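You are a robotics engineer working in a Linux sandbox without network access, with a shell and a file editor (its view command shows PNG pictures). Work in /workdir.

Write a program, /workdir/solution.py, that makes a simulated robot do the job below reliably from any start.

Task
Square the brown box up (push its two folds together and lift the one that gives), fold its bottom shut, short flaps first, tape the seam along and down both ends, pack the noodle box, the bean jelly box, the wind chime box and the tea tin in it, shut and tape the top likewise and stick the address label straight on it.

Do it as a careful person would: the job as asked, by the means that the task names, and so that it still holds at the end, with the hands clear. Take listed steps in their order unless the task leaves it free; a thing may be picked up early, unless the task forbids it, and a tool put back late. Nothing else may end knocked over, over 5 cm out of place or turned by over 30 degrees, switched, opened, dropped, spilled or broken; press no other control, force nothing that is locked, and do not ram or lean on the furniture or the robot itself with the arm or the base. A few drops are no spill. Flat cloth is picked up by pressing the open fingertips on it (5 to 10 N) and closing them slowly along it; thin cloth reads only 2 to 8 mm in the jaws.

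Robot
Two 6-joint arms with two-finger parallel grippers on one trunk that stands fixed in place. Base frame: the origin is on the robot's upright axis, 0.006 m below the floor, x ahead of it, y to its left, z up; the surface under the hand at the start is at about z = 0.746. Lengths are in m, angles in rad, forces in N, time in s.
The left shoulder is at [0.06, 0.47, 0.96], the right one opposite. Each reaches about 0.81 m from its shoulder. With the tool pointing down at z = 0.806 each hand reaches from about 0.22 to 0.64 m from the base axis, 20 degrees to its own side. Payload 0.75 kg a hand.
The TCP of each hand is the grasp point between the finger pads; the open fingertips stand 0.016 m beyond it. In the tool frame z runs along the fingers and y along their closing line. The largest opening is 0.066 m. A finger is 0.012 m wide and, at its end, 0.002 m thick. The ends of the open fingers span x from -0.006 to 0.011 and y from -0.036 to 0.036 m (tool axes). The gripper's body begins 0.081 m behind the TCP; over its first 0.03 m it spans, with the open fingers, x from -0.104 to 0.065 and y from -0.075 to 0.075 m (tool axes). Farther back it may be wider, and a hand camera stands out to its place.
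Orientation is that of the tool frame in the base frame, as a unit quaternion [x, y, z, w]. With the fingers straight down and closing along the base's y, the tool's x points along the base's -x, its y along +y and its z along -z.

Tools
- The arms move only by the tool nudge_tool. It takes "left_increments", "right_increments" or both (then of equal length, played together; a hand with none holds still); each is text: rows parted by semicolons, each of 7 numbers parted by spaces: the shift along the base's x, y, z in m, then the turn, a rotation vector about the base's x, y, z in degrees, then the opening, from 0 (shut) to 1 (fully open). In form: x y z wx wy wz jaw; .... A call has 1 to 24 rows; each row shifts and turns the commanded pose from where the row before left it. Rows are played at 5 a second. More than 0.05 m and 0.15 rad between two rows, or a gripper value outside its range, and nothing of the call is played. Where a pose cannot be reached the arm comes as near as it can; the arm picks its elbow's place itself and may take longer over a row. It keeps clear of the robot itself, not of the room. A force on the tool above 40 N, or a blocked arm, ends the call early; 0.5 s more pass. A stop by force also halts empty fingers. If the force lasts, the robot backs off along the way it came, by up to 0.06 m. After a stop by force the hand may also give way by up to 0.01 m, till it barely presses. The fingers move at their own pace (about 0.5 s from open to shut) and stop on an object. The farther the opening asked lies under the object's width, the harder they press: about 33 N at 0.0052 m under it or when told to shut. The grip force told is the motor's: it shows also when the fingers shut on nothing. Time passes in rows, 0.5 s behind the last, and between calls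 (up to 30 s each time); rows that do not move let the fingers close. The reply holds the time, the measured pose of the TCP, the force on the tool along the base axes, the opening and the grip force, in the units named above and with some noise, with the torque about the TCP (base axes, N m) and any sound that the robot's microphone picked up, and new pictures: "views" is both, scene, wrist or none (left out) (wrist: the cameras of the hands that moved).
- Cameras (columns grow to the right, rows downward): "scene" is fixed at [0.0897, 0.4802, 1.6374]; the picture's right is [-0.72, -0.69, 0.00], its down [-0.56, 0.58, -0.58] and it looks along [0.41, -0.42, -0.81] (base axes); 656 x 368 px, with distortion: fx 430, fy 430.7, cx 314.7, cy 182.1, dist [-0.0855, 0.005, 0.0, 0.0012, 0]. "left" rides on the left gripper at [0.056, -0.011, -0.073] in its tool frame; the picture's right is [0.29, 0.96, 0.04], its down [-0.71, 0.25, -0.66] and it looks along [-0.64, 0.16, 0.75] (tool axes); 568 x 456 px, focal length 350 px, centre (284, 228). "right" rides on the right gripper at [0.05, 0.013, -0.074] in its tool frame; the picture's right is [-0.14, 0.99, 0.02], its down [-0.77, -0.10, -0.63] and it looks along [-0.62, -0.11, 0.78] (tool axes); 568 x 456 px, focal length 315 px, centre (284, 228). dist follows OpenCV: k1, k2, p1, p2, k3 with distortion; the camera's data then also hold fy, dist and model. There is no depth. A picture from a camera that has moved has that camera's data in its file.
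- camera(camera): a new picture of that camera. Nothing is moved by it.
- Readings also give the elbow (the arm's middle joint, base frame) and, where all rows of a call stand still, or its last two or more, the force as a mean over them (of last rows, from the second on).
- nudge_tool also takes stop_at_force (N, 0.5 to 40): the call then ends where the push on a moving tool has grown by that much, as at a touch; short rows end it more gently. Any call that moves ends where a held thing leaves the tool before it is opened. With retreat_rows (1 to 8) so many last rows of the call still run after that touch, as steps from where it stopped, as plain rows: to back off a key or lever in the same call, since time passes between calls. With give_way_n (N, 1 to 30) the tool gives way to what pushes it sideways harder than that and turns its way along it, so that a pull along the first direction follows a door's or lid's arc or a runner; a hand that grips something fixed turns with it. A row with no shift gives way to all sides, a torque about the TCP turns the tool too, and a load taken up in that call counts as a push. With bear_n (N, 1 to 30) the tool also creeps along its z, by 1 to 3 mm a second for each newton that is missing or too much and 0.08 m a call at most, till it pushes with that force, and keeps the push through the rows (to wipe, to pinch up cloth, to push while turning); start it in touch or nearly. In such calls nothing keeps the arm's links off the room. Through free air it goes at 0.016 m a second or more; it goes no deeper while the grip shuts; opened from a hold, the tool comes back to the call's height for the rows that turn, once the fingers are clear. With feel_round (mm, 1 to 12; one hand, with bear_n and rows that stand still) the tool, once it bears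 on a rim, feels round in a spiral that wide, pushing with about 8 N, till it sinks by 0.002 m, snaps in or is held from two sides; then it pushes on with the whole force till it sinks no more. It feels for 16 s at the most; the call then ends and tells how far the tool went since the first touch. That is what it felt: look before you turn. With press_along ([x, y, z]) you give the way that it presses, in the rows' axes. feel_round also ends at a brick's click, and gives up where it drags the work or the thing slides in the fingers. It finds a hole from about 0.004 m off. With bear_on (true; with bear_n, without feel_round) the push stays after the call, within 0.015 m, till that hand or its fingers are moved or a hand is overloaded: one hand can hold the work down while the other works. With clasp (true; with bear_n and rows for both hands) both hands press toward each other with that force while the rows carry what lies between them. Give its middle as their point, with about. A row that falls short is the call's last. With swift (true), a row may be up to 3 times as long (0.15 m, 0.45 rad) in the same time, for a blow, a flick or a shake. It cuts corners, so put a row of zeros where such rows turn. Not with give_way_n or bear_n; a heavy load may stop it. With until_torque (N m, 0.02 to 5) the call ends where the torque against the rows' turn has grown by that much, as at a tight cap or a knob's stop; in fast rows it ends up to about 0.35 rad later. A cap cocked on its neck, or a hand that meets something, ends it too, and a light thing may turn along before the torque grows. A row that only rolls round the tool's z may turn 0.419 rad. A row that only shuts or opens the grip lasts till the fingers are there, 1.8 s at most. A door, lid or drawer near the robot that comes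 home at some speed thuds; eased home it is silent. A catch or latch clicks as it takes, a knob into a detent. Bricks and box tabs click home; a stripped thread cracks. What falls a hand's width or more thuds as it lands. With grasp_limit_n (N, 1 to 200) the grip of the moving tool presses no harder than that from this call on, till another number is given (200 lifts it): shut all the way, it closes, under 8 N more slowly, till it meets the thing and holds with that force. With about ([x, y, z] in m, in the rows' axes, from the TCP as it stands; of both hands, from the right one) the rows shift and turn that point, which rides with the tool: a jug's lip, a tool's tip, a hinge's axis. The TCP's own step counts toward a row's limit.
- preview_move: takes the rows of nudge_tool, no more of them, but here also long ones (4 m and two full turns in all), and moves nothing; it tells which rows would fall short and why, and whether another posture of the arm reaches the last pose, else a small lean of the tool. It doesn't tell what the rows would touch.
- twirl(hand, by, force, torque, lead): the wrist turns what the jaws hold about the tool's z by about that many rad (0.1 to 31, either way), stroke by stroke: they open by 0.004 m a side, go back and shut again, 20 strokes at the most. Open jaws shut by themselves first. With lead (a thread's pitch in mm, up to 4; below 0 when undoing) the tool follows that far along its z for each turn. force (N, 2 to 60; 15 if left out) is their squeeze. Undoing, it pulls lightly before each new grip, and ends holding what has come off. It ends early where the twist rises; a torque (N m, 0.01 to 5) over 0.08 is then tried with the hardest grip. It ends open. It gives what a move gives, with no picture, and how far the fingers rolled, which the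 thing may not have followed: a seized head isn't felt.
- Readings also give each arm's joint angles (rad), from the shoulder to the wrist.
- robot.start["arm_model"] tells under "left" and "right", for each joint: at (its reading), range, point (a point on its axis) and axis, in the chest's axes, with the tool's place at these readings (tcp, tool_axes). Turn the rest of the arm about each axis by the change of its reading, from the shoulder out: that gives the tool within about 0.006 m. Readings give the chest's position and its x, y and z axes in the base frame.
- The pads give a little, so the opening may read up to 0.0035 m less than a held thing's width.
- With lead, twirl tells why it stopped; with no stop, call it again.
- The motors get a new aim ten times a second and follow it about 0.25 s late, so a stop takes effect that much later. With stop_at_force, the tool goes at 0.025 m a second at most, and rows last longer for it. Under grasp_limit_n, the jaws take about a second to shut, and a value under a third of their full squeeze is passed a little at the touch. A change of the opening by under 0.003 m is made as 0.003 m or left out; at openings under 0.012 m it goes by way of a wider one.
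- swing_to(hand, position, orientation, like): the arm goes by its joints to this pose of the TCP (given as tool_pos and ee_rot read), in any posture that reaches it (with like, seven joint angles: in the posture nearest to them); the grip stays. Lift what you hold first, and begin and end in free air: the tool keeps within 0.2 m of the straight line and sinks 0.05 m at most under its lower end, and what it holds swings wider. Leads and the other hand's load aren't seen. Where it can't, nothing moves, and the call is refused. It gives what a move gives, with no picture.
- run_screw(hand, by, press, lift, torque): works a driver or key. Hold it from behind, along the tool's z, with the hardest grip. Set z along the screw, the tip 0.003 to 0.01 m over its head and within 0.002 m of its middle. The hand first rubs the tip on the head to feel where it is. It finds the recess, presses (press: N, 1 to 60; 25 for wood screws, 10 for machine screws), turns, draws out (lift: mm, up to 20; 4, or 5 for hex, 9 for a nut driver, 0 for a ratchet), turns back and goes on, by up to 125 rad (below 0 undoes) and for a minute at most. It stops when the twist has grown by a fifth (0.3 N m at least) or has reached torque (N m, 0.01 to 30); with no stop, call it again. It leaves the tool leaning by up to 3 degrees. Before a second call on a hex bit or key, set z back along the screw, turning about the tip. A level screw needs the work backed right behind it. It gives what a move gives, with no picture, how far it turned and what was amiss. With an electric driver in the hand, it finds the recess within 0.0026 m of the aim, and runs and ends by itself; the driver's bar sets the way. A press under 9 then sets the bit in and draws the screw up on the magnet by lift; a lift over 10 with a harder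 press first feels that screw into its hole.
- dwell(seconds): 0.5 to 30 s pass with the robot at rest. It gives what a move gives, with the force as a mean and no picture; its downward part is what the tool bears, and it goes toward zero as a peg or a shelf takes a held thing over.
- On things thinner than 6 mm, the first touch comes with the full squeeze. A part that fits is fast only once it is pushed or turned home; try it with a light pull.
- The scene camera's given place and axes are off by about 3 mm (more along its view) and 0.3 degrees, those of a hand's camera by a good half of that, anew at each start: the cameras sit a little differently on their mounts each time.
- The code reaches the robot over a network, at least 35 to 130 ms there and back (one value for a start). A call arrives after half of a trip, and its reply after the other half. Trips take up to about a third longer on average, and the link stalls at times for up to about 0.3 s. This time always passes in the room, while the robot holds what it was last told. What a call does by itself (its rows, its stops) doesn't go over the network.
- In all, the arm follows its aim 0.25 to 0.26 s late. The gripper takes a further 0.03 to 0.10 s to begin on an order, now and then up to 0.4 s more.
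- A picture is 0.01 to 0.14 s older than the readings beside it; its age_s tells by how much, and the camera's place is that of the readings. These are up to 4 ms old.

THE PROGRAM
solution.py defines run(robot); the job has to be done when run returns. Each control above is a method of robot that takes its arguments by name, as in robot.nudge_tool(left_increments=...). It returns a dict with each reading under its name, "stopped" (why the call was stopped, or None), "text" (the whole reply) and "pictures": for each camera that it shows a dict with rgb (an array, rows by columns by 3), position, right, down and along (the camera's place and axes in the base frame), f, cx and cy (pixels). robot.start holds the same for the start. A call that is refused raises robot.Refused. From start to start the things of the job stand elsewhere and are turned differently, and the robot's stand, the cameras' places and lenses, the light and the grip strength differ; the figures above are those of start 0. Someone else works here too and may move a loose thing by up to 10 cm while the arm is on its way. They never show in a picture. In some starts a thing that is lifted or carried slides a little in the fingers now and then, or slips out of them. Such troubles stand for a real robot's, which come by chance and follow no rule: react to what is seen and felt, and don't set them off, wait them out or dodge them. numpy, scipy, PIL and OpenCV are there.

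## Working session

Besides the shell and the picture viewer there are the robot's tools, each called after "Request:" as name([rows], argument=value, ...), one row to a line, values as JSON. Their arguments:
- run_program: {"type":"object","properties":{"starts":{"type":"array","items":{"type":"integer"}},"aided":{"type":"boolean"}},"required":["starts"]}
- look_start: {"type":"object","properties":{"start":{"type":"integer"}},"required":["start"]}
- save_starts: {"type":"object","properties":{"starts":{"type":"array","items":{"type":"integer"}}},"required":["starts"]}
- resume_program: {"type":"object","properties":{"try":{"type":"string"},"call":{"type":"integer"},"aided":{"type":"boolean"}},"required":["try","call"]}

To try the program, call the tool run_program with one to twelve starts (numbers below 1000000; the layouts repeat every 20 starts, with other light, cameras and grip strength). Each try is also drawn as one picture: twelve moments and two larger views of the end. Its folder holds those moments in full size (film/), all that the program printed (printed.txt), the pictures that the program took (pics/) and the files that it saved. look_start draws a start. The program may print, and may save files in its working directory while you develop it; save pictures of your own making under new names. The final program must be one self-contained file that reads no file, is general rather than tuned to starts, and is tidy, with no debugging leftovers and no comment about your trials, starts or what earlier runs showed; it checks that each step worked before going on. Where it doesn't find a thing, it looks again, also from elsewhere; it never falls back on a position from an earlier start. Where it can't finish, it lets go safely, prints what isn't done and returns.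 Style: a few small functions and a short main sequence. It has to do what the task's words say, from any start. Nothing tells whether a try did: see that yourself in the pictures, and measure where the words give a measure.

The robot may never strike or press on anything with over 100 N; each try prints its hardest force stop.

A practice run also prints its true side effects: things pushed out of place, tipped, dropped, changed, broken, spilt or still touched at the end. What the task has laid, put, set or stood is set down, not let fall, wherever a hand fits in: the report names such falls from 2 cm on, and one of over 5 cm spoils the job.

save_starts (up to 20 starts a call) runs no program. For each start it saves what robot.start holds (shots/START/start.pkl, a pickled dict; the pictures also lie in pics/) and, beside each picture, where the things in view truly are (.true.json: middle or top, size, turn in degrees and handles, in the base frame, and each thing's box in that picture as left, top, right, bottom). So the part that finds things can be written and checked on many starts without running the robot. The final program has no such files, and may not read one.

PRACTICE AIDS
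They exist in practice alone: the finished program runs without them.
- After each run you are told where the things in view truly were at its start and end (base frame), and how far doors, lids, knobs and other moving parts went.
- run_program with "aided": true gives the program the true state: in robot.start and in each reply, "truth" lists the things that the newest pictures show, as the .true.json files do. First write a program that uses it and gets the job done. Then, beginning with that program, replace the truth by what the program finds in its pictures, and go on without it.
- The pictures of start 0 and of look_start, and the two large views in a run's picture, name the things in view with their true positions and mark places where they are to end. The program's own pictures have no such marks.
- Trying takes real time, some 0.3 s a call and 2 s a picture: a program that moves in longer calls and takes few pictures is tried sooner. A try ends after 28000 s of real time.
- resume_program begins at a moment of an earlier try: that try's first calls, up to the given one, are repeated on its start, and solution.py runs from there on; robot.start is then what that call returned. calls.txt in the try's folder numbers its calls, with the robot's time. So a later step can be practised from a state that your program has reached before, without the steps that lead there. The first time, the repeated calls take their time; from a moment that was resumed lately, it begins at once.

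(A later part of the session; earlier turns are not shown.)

```bash
cd /workdir && cat src/f_hands.py src/h_tape.py src/j_main.py; tail -5 tmp/d100.txt; grep -c . tmp/d100.txt; grep FAIL tmp/d100.txt; ps aux | grep dry | head
```

```text
# ---------------------------------------------------------------- taking and putting things

ABOVE = CEILING + 0.03


def raised(T, height):
    return shift(0, 0, height) @ T


def hold_on(thing, spin):
    """The level frame at the place where the fingertips take a thing."""
    return thing.T @ shift(thing.kind.hold(thing.size)) @ turn(Z, spin)


def grasp(hold, pitch, roll=0, along=0):
    return tip_at(hold @ turn(X, roll), (along, 0, 0), (sin(pitch), 0, -cos(pitch)), Y)


def over(arm, T, height):
    """The pose so high over T; near the end of its reach the hand leans back there."""
    tip = pose((T @ TIP)[:3, 3])
    lean = np.interp(norm(apply(raised(T, height), -HAND * Z) - arm.shoulder), (0.51, 0.58), (0, 16))
    return raised(tip @ turn(unit(np.cross(tip[:3, 3] - arm.shoulder, Z)), lean) @ inv(tip) @ T, height)


def feel_table(bench, arm):
    """Lower the fingertips in small steps till they are held up, and tell how high they are then."""
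    def lowest(T):
        return arm.hand_points(T, arm.opening)[:, 2].min()

    for height in bench.table[2, 3] + np.arange(0.002, -0.014, -0.002):
        bench.go(arm, raised(arm.aim, height - lowest(arm.aim)), speed=0.03)
        if lowest(arm.at) - height > (0.001 if arm.force > 17 else 0.005):
            break
    return lowest(arm.at)


def take(bench, arm, kind, plan):
    """Check from close by that a thing is still there, and shut the fingers on it."""
    if not bench.other(arm).busy:
        bench.park(bench.other(arm))
    bench.reach(arm, plan)
    thing, (spin, pitch, roll, along) = bench.things[kind], (plan.choice.get(name, 0) for name in ("spin", "pitch", "roll", "along"))
    bench.go(arm, raised(grasp(hold_on(thing, spin), pitch, roll, along), 0.045))
    bench.settle(arm)
    seen, share = bench.refine(thing, [bench.snap(arm)], 0.001, (30, 16, 8, 4, 3))
    if share < 0.4 or max(apart(seen.T, thing.T) / (0.012, 0.12)) > 1:
        raise Missed(f"the {kind.name} has moved")
    T = grasp(hold_on(seen, spin), pitch, roll, along)
    bench.go(arm, raised(T, 0.032), speed=0.05)
    bench.settle(arm)
    bench.go(arm, T, speed=0.04)
    bench.grip([arm], 0, kind.force)
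    squarely = spin if kind is TIN else round(spin / 90) * 90
    arm.carry(seen.moved(inv(grasp(hold_on(seen, squarely), pitch, 0, along))))
    if abs(arm.width - np.ptp(arm.cargo[-1].corners[:, 1])) > 0.006:
        raise Missed(f"the fingers did not shut well on the {kind.name}")
    bench.things[kind] = seen


def release(bench, arm, T, opening):
    """Let go of what the hand holds, which has come to rest with the tool at T."""
    bench.grip([arm], opening)
    bench.things[arm.held.kind] = arm.held.moved(T).lying()
    arm.carry()


def let_go(bench, arm):
    """Open the hand and draw it back and up."""
    arm.carry()
    bench.grip([arm], min(arm.width + 0.012, OPEN))
    arm.busy, back = False, raised(arm.aim @ shift(0, 0, -0.04), 0.01)
    with suppress(Trouble):
        bench.go(arm, back, speed=0.06)
        bench.go(arm, over(arm, back, bench.headroom(back)))


def again(bench, attempt, *arguments):
    """Make an attempt at handling a thing, and make it anew where the thing was missed."""
    for last in (False, False, False, True):
        try:
            return attempt(bench, *arguments)
        except Missed:
            if last:
                raise
            let_go(bench, min(bench.arms, key=lambda arm: (arm.busy, not arm.cargo, arm.at[2, 3])))


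def way_to_move(bench, thing, moves):
    """The arm and the best plan for moving a thing. Each move is a function from its hold to where that may go."""
    def way_of(opening, spin, pitch, roll, along, move):
        here, there = grasp(hold_on(thing, spin), pitch, roll, along), grasp(move(hold_on(thing, spin)), pitch, 0, along)
        return [over(arm, here, ABOVE), here, over(arm, there, bench.headroom(there)), raised(there, 0.04), there]

    def plan_for(along):
        return arm.choose(way_of, bench.room() + beside, bench.carton() + bench.loose() + [bench.top()], [2] * (kind is not GUN),
                          opening=kind.openings(thing.size), spin=kind.spins, pitch=kind.pitches, roll=(0, 12, -12),
                          along=[along], move=moves)

    kind, arm = thing.kind, bench.nearest_arm(thing.T)
    beside = [block for block in bench.loose(kind) if not bench.box.holds(block)]
    plan = plan_for(0)
    if plan.cost > 1.3 and kind in (NOODLES, JELLY):
        plan = min(plan, plan_for(-0.033), key=lambda plan: plan.cost)
    return arm, plan


def put(bench, arm, way, opening):
    """Bring what the hand holds down by a way of three poses, and leave it there."""
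    if arm.held.kind is not GUN:
        bench.reach(arm, Plan(0, arm.effort(way)[1], way, opening, None))
        bench.go(arm, way[1], speed=0.07)
        bench.settle(arm)
    bench.go(arm, raised(way[2], -0.003), speed=0.03)
    release(bench, arm, way[2], min(opening, arm.width + 0.012))
    bench.go(arm, way[1], way[0], speed=0.07)


def transfer(bench, kind, arm, plan):
    """Lift a thing over to another place; the heavy gun is slid there."""
    take(bench, arm, kind, plan)
    if kind is not GUN:
        bench.go(arm, raised(arm.aim, 0.035), plan.way[0], speed=0.05)
    put(bench, arm, plan.way[2:], plan.opening)


def obstacles(bench, kind):
    """What a thing that is set down on the table has to keep away from."""
    rims = [span(bench.table, (-1, -1, -1), corner) for corner in ((-0.015, 1, 1), (1, -0.61, 1))]
    return bench.loose(kind) + bench.carton() + bench.room() + rims


def opened_box(bench):
    """The box as it will stand to be packed."""
    return Carton(level(*bench.work_spot, bench.table[2, 3] + TOP, ASLANT), 90, (-36, -50) * 2, (90,) * 4)


def on_spot(bench, thing):
    """How far a thing reaches into the room that the box needs on its work spot."""
    return SWING - clearance(vec(*bench.work_spot, thing.T[2, 3])[None], thing.blocks(), SWING)


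def lifting(bench, gun, spin=180):
    """The way down to the gun's handle and up again. Held flat, the gun would sag in the fingers, so its nose trails on the table."""
    shoulder, nose, way = bench.right.shoulder, pose((gun.T @ ROLLER.T)[:3, 3]), []
    outward = unit((hold_on(gun, 0)[:3, 3] - shoulder) * (1, 1, 0))
    for tilt in (0, 12, 24, 36, 48):
        move = nose @ turn(np.cross(Z, outward), tilt) @ inv(nose)
        lowest = min(block.corners[:, 2].min() for block in gun.moved(move).blocks())
        T = raised(move @ grasp(hold_on(gun, spin), 0), gun.T[2, 3] - lowest)
        way.append(shift(-outward * max(norm(apply(T, -HAND * Z) - shoulder) - 0.45, 0) * ramp(tilt, 0, 30)) @ T)
    return [raised(way[0], ABOVE)] + way + [raised(way[-1], 0.05)]


def gun_lane(bench):
    """The room that the gun sweeps as it is lifted."""
    gun = bench.things[GUN]
    way = lifting(bench, gun)[1:]
    blocks = [block for T in densely(way) for block in gun.moved(T @ inv(way[0])).blocks()]
    return [block for block in blocks if block.corners[:, 2].min() < bench.table[2, 3] + CEILING]


def too_far(bench, gun):
    """How far the gun lies beyond where the right hand can lift it."""
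    return max(norm(hold_on(gun, 0)[:2, 3] - bench.right.shoulder[:2]) - 0.51, 0)


def note_gun_moved(bench, before):
    """See how far the gun has come from where it lay before. Far from where it was put, someone else has moved it."""
    put_at = bench.things[GUN]
    bench.examine(put_at)
    after = bench.things[GUN] if apart(bench.things[GUN].T, put_at.T)[0] < 0.04 else put_at
    bench.gun_home = inv(after.T) @ before.T @ bench.gun_home


def slide_gun(bench, moves):
    gun = bench.things[GUN]
    transfer(bench, GUN, *way_to_move(bench, gun, [move.dot for move in moves]))
    note_gun_moved(bench, gun)


def clear_gun(bench, points=np.zeros((1, 3))):
    """Slide the gun into reach, and just out of the way of a hand that is to pass through the points."""
    def drawback(step):
        room = min(clearance(avoided - step, gun.blocks()) + 0.01, clearance(own + step, others), 0.022)
        return norm(step) + 3 * too_far(bench, gun.moved(shift(step))) - 20 * room

    gun, others = bench.find(GUN), obstacles(bench, GUN)
    own = skins(gun.blocks())
    avoided = np.vstack([points[points[:, 2] < own[:, 2].max() + 0.01], bench.clutter])
    steps = [vec(cos(bearing), sin(bearing), 0) * length for bearing in range(0, 360, 15) for length in np.arange(0.02, 0.15, 0.015)]
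    slide_gun(bench, map(shift, sorted(steps, key=drawback)[:3]))


def return_gun(bench):
    for _ in range(2):
        if max(apart(bench.gun_home, BASE) / (0.025, 0.25)) > 1:
            gun = bench.find(GUN)
            slide_gun(bench, [gun.T @ bench.gun_home @ inv(gun.T)])


def set_aside(bench, kind, points=np.zeros((1, 3))):
    """Move a thing to where it is easy to get at, and out of the way of a hand that is to pass through the points."""
    def drawback(T):
        own, fingers = thing._replace(T=T).blocks()[0], Block(T @ shift(0, 0, 0.03), vec(thing.size[0], 0.1, 0.06))
        room = min(clearance(own.skin, others, 0.014), clearance(bench.clutter, [own._replace(size=own.size + Z)], 0.01) + 0.004)
        return (0.1 * abs(norm(T[:2, 3] - shoulder) - 0.4) + 2 * on_spot(bench, thing._replace(T=T)) - 20 * room
                - clearance(apply(T, [0.14 * Z]), opened, 0.1) - clearance(fingers.skin, others, 0.05)
                - 3 * clearance(lane, [own], 0.014) - 3 * clearance(points, [own], 0.025))

    def improved(T):
        for step in (0.016, 0.016, 0.008, 0.008, 0.004):
            T = min((T @ level(step * x, step * y, 0, 600 * step * yaw) for x, y, yaw in (0 * Z, X, -X, Y, -Y, Z, -Z)), key=drawback)
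        return T

    thing, opened, others = bench.find(kind), opened_box(bench).blocks(), obstacles(bench, kind)
    arm = bench.nearest_arm(thing.T)
    shoulder, lane = arm.shoulder[:2], skins(gun_lane(bench))
    places = [min((level(*shoulder, bench.table[2, 3], arm.sign * bearing) @ level(out, 0, 0, yaw)
                   for bearing in range(-20, 50, 4)), key=drawback)
              for out in np.arange(0.25, 0.53, 0.03) for yaw in (0, -30, 30, -60, 60, 90)]
    places = sorted(map(improved, sorted(places, key=drawback)[:20] + [thing.T]), key=drawback)
    moves = [lambda hold, T=T: T @ shift(kind.hold(thing.size)) for T in places if drawback(T) < drawback(places[0]) + 0.03]
    transfer(bench, kind, *way_to_move(bench, thing, moves))


def make_room(bench, points, kinds=(GUN, *GOODS)):
    """Move the things that lie where something is to pass through the points."""
    points = points[points[:, 2] < bench.table[2, 3] + CEILING]
    for kind in kinds:
        thing = bench.things[kind]
        if len(points) and not bench.box.holds(thing) and clearance(points, thing.blocks()) < 0.006:
            again(bench, clear_gun, points) if kind is GUN else again(bench, set_aside, kind, points)


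Each = namedtuple("Each", "left right")  # a stage that differs between the hands


def prepare(bench, hands, stages, **ranges):
    """Bring the hands to the first of some stages; hands[arm](arm, *stage, **choice) is the pose of each at a stage.

    For each hand the choice from the ranges is made that suits all stages best, and things that are in the way even
    so are first set aside. The result is a function that takes the hands on through stages, in step.
    """
    def way_of(arm, through, **choice):
        return [hands[arm](arm, *getattr(stage, arm.name, stage), **choice) for stage in through]

    def best(arm, blocks):
        return arm.choose(partial(way_of, arm, stages), bench.room() + blocks, [bench.top()], **ranges)

    def advance(further, speed=0.07):
        bench.move({arm: way_of(arm, further, **choices[arm]) for arm in hands}, speed)

    for arm in hands:
        if best(arm, bench.loose()).cost > 0.6:
            plan = best(arm, bench.things[LABEL].blocks())
            make_room(bench, np.vstack([arm.hand_points(T, plan.opening) for T in densely(plan.way)]))
    choices = {}
    for arm in hands:
        plan = best(arm, bench.loose())
        bench.reach(arm, plan)
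        choices[arm] = plan.choice
    return advance


# ---------------------------------------------------------------- taping

DOWN_ENDS = 0.049  # how far the roller goes down each end
ON_ENDS = 4.5  # how hard it presses there; more would push the box away
CANT = 0.035  # of the roller on the ends, which keeps the gun's side plate off the card


def way_to_lift(bench, gun):
    return bench.right.choose(lambda opening, spin: lifting(bench, gun, spin), bench.loose(GUN), opening=[0.04], spin=GUN.spins)


def held_out(q, bend):
    """A posture in which the hand points level and the gun cannot sag, with the wrist rolled as in q."""
    return vec(0.3, -0.1, 1.6, -1.4, bend, q[5])


def check_gun(bench, from_left=False):
    """See how the gun sits in the fingers, since it may have slid or sagged in them."""
    def held(values):
        return gun.moved(TIP @ slight(values) @ inv(grasp(hold_on(gun, 180), 0) @ TIP))

    def blocks_of(values):
        return [block.moved(arm.at @ held(values).T) for block in (ROLL, HANDLE, ROLLER)]

    arm, gun, views = bench.right, bench.things[GUN], [bench.snap(bench.right)]
    hidden = [views[0].cover([span(arm.at @ TIP, (-0.007, -0.02, -0.024), (0.015, 0.02, 0.021)).corners]) > 0]
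    if from_left:
        views.append(bench.snap(bench.left))
        hidden.append(views[1].hidden(bench.carton(), cargo=False))
    result = best_fit(fit(views, blocks_of, vec(0.003, 0, 0, 0, sag, 0), vec(0.008, 0.001, 0.002, 0.01, 0.1, 0.03), GUN.colour, hidden,
                          (40, 20, 10, 5, 3)) for sag in (0, -0.2, -0.45))
    if result.share < 0.3:
        raise Missed("the tape gun does not sit well in the fingers")
    arm.carry(held(result.values * (1, 0, 1, 0, 1, 0)))


def take_gun(bench):
    if too_far(bench, bench.find(GUN)) > 0.02:
        clear_gun(bench)
    make_room(bench, skins(gun_lane(bench)), GOODS)
    arm, plan = bench.right, way_to_lift(bench, bench.things[GUN])
    take(bench, arm, GUN, plan)
    bench.gun_place = bench.gun_place or bench.things[GUN]
    bench.go(arm, *plan.way[2:], speed=0.06)
    for bend in (1.6, -0.6):
        bench.travel(arm, held_out(arm.goal, bend), [])
    check_gun(bench)


def put_gun(bench):
    arm, plan = bench.right, way_to_lift(bench, bench.gun_place)
    q = arm.follow(plan.way, plan.q)[-1]
    bench.reach(arm, plan._replace(q=held_out(q, -0.6), cost=0))
    for posture in (held_out(q, 1.6), q):
        bench.travel(arm, posture, [])
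    bench.go(arm, *(raised(T, 0.008) for T in plan.way[:0:-1]), plan.way[1], speed=0.06)
    release(bench, arm, plan.way[1], plan.opening)
    before, bench.gun_place = bench.gun_place, None
    bench.go(arm, plan.way[0])
    note_gun_moved(bench, before)


def hold_beside_seam(bench):
    """Move the left hand from astride the seam to the edge of the box, where the gun can pass it."""
    def way_of(opening, bearing, lean):
        T = tip_at(box.T @ level(-0.01, 0.066, TOP + 0.002, bearing), (0, 0, 0), (-sin(lean), 0, -cos(lean)), -Y)
        return [raised(T, 0.025), T]

    arm, box = bench.left, bench.box
    lane = span(box.T, (-0.4, -0.2, 0), (0.2, 0.045, 0.4))
    plan = arm.choose(way_of, [lane], opening=[0], bearing=(135, 125, 145, 115), lean=(42, 50, 58))
    bench.go(arm, raised(arm.at, 0.025), speed=0.06)
    arm.opening = plan.opening
    bench.travel(arm, plan.q, bench.carton())
    hold_down(bench, plan.way[1])


def twist_under(torque, squeeze):
    """How far the gun's handle turns between the fingers, which it pries apart."""
    twists = np.arange(20)
    return np.interp(torque, squeeze * (0.025 + 0.022 * sin(twists)) / cos(twists) ** 2, twists)


def run_tape(bench):
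    """Roll the tape up the far end, along the seam and down the near end, roll back over that end, and part it."""
    def on_box(x, z, side, lean, force, gap=0.0, twist=0.0):
        """The tool pose, the push and the roller's place in the tool frame. The side is 0 on the far end and 90 on top."""
        outward = vec(cos(side), 0, sin(side))
        middle = vec(x, 0, TOP + z) + (ROLLER.size[0] / 2 + gap) * outward
        roller = box.T @ pointing(middle, -Y - CANT * cos(side) * X, X) @ turn(Z, lean)
        T = roller @ inv(arm.held.T @ ROLLER.T) @ TIP @ turn(Z, twist) @ inv(TIP)
        return T, -force * box.T[:3, :3] @ outward, (inv(T) @ roller)[:3, 3]

    def roll(stages):
        """Go through the stages, and lead on where the tape's drag keeps the roller from the last one."""
        (T, push, point), (before, _, start) = on_box(*stages[-1]), on_box(*stages[-2])
        ahead, lead = unit(apply(T, point) - apply(before, start)), 0.0
        for _ in range(3):
            bench.go(arm, *(shift(lead * ahead) @ arm.pressing(*on_box(*stage)) for stage in stages), speed=0.03)
            lag = (apply(T, point) - apply(arm.at, point)) @ ahead
            if lag < (0.012 if push.any() and ahead[2] < -0.9 else 0.005):
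                return
            lead, stages = min(lead + lag, 0.02), stages[-1:]
        if lag > 0.02:
            raise Trouble("the tape gun is stuck")

    def up(lean):
        twist = max(twist_under(0.172 * ON_ENDS, arm.squeeze), 5)
        return [[(END, 0.05, 0, lean, 0, 0.03), (END, -DOWN_ENDS, 0, lean, 0, 0.02), (END, -DOWN_ENDS, 0, lean, 0, 0.008)],
                [(END, z, 0, lean, ON_ENDS, 0, twist) for z in [-DOWN_ENDS] * 3 + [-0.027, -0.005]],
                [(END, 0, 0, lean, 0), (END, 0.022, 0, lean, 0)]]

    def onto(inset):
        return [(END - inset + 0.007, 0, 90, 2, 0, 0.008), (END - inset, 0, 90, 2, 0, 0.005), (END - inset, 0, 90, 2, 9)]

    def lands(inset):
        """Whether the roller comes down on the top, and not beyond its edge."""
        roll(onto(inset)[:2])
        bench.go(arm, arm.pressing(*on_box(*onto(inset)[2])), speed=0.03)
        height = (inv(box.T) @ arm.at @ arm.held.T @ ROLLER.T)[2, 3] - TOP
        print("landed", height)
        if height < 0.003:
            roll(up(2)[-1])
        return height >= 0.003

    def along(lean):
        twist = -twist_under(0.28 + 0.178 * cos(lean - 11) * ON_ENDS, arm.squeeze)
        return [[(0.03, 0, 90, 3, 11), (-0.03, 0, 90, 12, 11), (-0.075, 0, 90, 24, 10), (0.006 - END, 0, 90, 36, 8)],
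                [(0.002 - END, 0, 90, 45, 1), (-END, 0, 135, lean, 0, 0.008), (-END, -0.021, 180, lean, 0, 0.012)],
                [(-END, -0.021, 180, lean, ON_ENDS)] * 2 + [(-END, z, 180, lean, ON_ENDS, 0, twist) for z in (-0.03, -DOWN_ENDS)],
                [(-END, z, 180, lean, ON_ENDS, 0, twist) for z in (-DOWN_ENDS, -0.015)],
                [(-END, -0.015, 180, lean, 0, 0.02), (-END, 0.08, 180, 30, 0, 0.05)]]

    def way_of(opening, far, near):
        return [arm.pressing(*on_box(*stage)) for stage in sum(up(far) + [onto(0.01)] + along(near), [])]

    arm, box = bench.right, bench.box
    plan = arm.choose(way_of, bench.room(), opening=[0], far=(-3, -10, -20), near=(78, 72, 67, 62, 58, 54))
    bench.reach(arm, plan)
    check_gun(bench, from_left=True)
    for stages in up(plan.choice["far"]):
        roll(stages)
    check_gun(bench, from_left=True)
    if not any(map(lands, (0.012, 0.02, 0.03))):
        raise Trouble("the tape gun does not get onto the box")
    roll([(0.085, 0, 90, 1, 10), (0.075, 0, 90, 0, 11)])
    hold_beside_seam(bench)
    for stages in along(plan.choice["near"]):
        roll(stages)


def is_taped(bench):
    """Whether tape is seen all along the seam and well down both ends."""
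    def share(views, points):
        grid = apply(box.T, [points + y * Y for y in (-0.045, -0.008, 0.008, 0.045)])
        colours = np.log([sample(np.where(view.hidden()[..., None], np.nan, cv2.blur(view.rgb, (3, 3))), view.project(grid)) + 9
                          for view in views])
        contrast = np.linalg.norm(colours[:, [1, 2]].mean(1) - colours[:, [0, 3]].mean(1), axis=2)
        print(np.fmax.reduce(contrast).round(2))
        return np.mean(np.fmax.reduce(contrast) > 0.09)

    box, shares, views = bench.find_box(), [], []
    for arm, side in zip(bench.arms, (-20, 85)):
        end = vec(arm.sign * END, 0, TOP)
        views.append(bench.look(arm, apply(box.T, end * 0.6), side, 40, 0.32))
        shares.append(share(views[-1:], np.linspace(end - 0.014 * Z, end - 0.04 * Z, 8)))
    return min(*shares, share(views, np.linspace((-0.105, 0, TOP), (0.105, 0, TOP), 22))) > 0.93


def tape_seam(bench):
    again(bench, take_gun)
    run_tape(bench)
    bench.go(bench.left, raised(bench.left.at, 0.04))
    bench.left.busy = False
    put_gun(bench)
    if not is_taped(bench):
        raise Trouble("the tape does not lie all along the seam")


# ---------------------------------------------------------------- the job

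def seal_bottom(bench):
    fold_long_flaps(bench)
    tape_seam(bench)


def seal_top(bench):
    shut_top(bench)
    tape_seam(bench)


def withdraw(bench):
    """Put back what the hands hold, and take them clear of the work."""
    for arm in bench.arms[::-1]:
        if arm.held and arm.width > 0.01:
            bench.go(arm, raised(arm.aim, 0.04), speed=0.05)
            if arm.held.kind is GUN:
                put_gun(bench)
            else:
                T = bench.things[arm.held.kind].T @ inv(arm.held.T)
                put(bench, arm, [over(arm, T, ABOVE), raised(T, 0.04), T], OPEN)
        let_go(bench, arm)
    for arm in bench.arms:
        with suppress(Trouble):
            bench.park(arm)


def find_box_anew(bench, likely):
    for box in likely:
        with suppress(Trouble):
            bench.box = box
            return bench.find_box(corner=12, flaps=8)
    raise Trouble("the box is not to be found")


def persist(bench, step):
    """Take a step. Where it does not work, let go, look at the box again and begin the step anew."""
    before = bench.box
    for last in (False, False, True):
        try:
            return step(bench)
        except Trouble:
            withdraw(bench)
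            if last:
                raise
            if before:
                find_box_anew(bench, [bench.box, before])
                bench.look_round()


JOB = {
    "finding the things": [Bench.survey],
    "squaring the box up": [lay_out_goods, square_up],
    "folding and taping the bottom": [stand_up, fold_short_flaps, turn_aslant, seal_bottom],
    "turning the box over": [turn_across, lay_on_side, set_upright, turn_aslant, spread_flaps],
    **{"packing the " + kind.name: [partial(again, attempt=partial(pack, kind=kind))] for kind in GOODS},
    "shutting and taping the top": [seal_top],
    "sticking the label on": [stick_label],
    "putting the tape gun back": [partial(again, attempt=return_gun)],
}


def run(robot):
    bench, to_do = Bench(robot), list(JOB)
    try:
        while to_do:
            for step in JOB[to_do[0]]:
                persist(bench, step)
            to_do.pop(0)
        withdraw(bench)
    except Trouble as trouble:
        print(f"Stopped, because {trouble}. Not done: {', '.join(to_do) or 'nothing'}.")
146 t=937 cpu=38 edge 0.27 | [square] | gun home [-9. 34.] -0 | [bottom] | gun home [-9. 34.] -0 | [chime] | plan left 1.01 open=0.066 spin=180 pitc=10 roll=12 alon=0  (card 6@4 strain 0.79@3/5 d=0.560 q=[ 1.   0.9  1.  -0.2  1.3  2. ]; gap 25@4) | [top] | gun home [-9. 34.] -0 | [gun] | gun home [0. 0.] -0
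147 t=1072 cpu=52 edge 0.33 | [square] | gun home [ 7. 39.] 10 | gun home [-53.  38.] 20 | [bottom] | gun home [-53.  38.] 20 | [noodles] | plan left 0.74 open=0.0618 spin=0 pitc=20 roll=0 alon=0  (card 9@4 strain 0.83@3/5 d=0.562 q=[0.9 0.9 1.  0.1 0.9 0.2]; gap 13@1) | [chime] | plan left 1.19 open=0.066 spin=0 pitc=10 roll=0 alon=0  (card 7@4 strain 1.03@3/5 d=0.577 q=[ 0.9  0.9  0.8 -0.2  1.3  1.9]; gap 24@4) | [tin] | plan right 0.81 open=0.0584 spin=0 pitc=25 roll=0 alon=0  (card 7@4 strain 0.73@3/5 d=0.554 q=[ 0.8  0.8  1.   0.1  0.9 -0.2]; gap 19@4) | [top] | gun home [-53.  38.] 20 | [gun] | gun home [-3.  5.] 10
148 t=970 cpu=60 edge 0.30 | [bottom] | gun home [0. 0.] -0 | [chime] | plan left 0.84 open=0.066 spin=0 pitc=10 roll=0 alon=0  (card 8@4 strain 0.86@3/5 d=0.565 q=[ 1.   0.9  0.9 -0.2  1.3  1.9]; gap 25@4) | [tin] | plan right 0.78 open=0.0608 spin=0 pitc=20 roll=12 alon=0  (card 8@4 strain 0.78@3/5 d=0.559 q=[ 0.8  0.8  1.   0.1  1.  -0.2]; gap 19@4) | [top] | gun home [0. 0.] -0
149 t=902 cpu=51 edge 0.25 | [bottom] | gun home [0. 0.] 0 | [top] | gun home [0. 0.] 0
150 t=967 cpu=60 edge 0.36 | [bottom] | gun home [ 0. -0.] 0 | [noodles] | plan left 0.91 open=0.0645 spin=0 pitc=25 roll=0 alon=0  (card 6@4 strain 0.73@3/5 d=0.554 q=[0.9 0.9 1.  0.1 0.7 0.2]; gap 30@0) | [chime] | plan left 1.39 open=0.066 spin=0 pitc=10 roll=0 alon=0  (card 9@4 strain 1.15@3/5 d=0.586 q=[ 0.9  1.   0.7 -0.2  1.4  1.9]; gap 14@0) | [tin] | plan right 1.01 open=0.0584 spin=30 pitc=30 roll=0 alon=0  (card 5@4 strain 0.65@3/5 d=0.549 q=[ 0.7  0.8  1.1  0.1  0.7 -0.3]; gap 15@4) | [top] | gun home [-2.  3.] 5
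51
122 t=407 cpu=26 edge 0.24 | [square] | gun home [-30.  29.] 10 | [bottom] | gun home [-34.  29.] 15 | plan left 2.87 open=0.056 slan=75 (card 30@13 strain 0.00@0/17 d=0.304 q=[ 0.5  0.4  2.3 -1.  -1.3 -0.9]; gap -6@15) | FAIL [side] the left hand has no room or no reach @lay_on_side>roll_box>prepare>reach
126 t=11 cpu=22 edge 0.36 | bring bean jell [0.65 0.24] | plan left 2.54 open=0.0495 spin=0 pitc=15 roll=-12 alon=0  (card 30@0 strain 1.19@1/5 d=0.590 q=[ 0.5  1.1  0.7 -0.3  1.2  1.7]; gap 1@1) | FAIL [lay] the left hand has no room or no reach @lay_out_goods>again>set_aside>transfer>take>reach
130 t=372 cpu=38 edge 0.22 | [square] | plan left 0.77 open=0 alon=-0.015 firs=8 back=15 (card 17@20 strain 0.96@11/24 d=0.375 q=[ 0.8  0.6  2.   1.1  0.2 -2. ]; gap 11@21) | plan left 0.79 open=0 back=12 (card 30@0 strain 0.42@2/20 d=0.435 q=[ 0.7  0.7  1.7  1.   0.3 -0.2]; gap 5@8) | [bottom] | gun home [-0.  0.] -0 | plan left 7.49 open=0.056 slan=50 (card 28@13 strain 0.00@13/17 d=0.475 q=[ 0.4  0.9  1.5 -1.4 -1.3  1.4]; gap -18@15) | FAIL [side] the left hand has no room or no reach @lay_on_side>roll_box>prepare>reach
144 t=492 cpu=34 edge 0.22 | [square] | gun home [32. 52.] -10 | gun home [ 47. 115.] -10 | [bottom] | gun home [ 47. 115.] -10 | plan left 7.46 open=0.056 slan=75 (card 30@13 strain 0.00@0/17 d=0.304 q=[ 0.5  0.4  2.3 -1.  -1.3 -0.9]; gap -18@15) | FAIL [side] the left hand has no room or no reach @lay_on_side>roll_box>prepare>reach
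agent    27890  0.0  0.0   4320  2632 ?        S    10:32   0:00 grep dry
```

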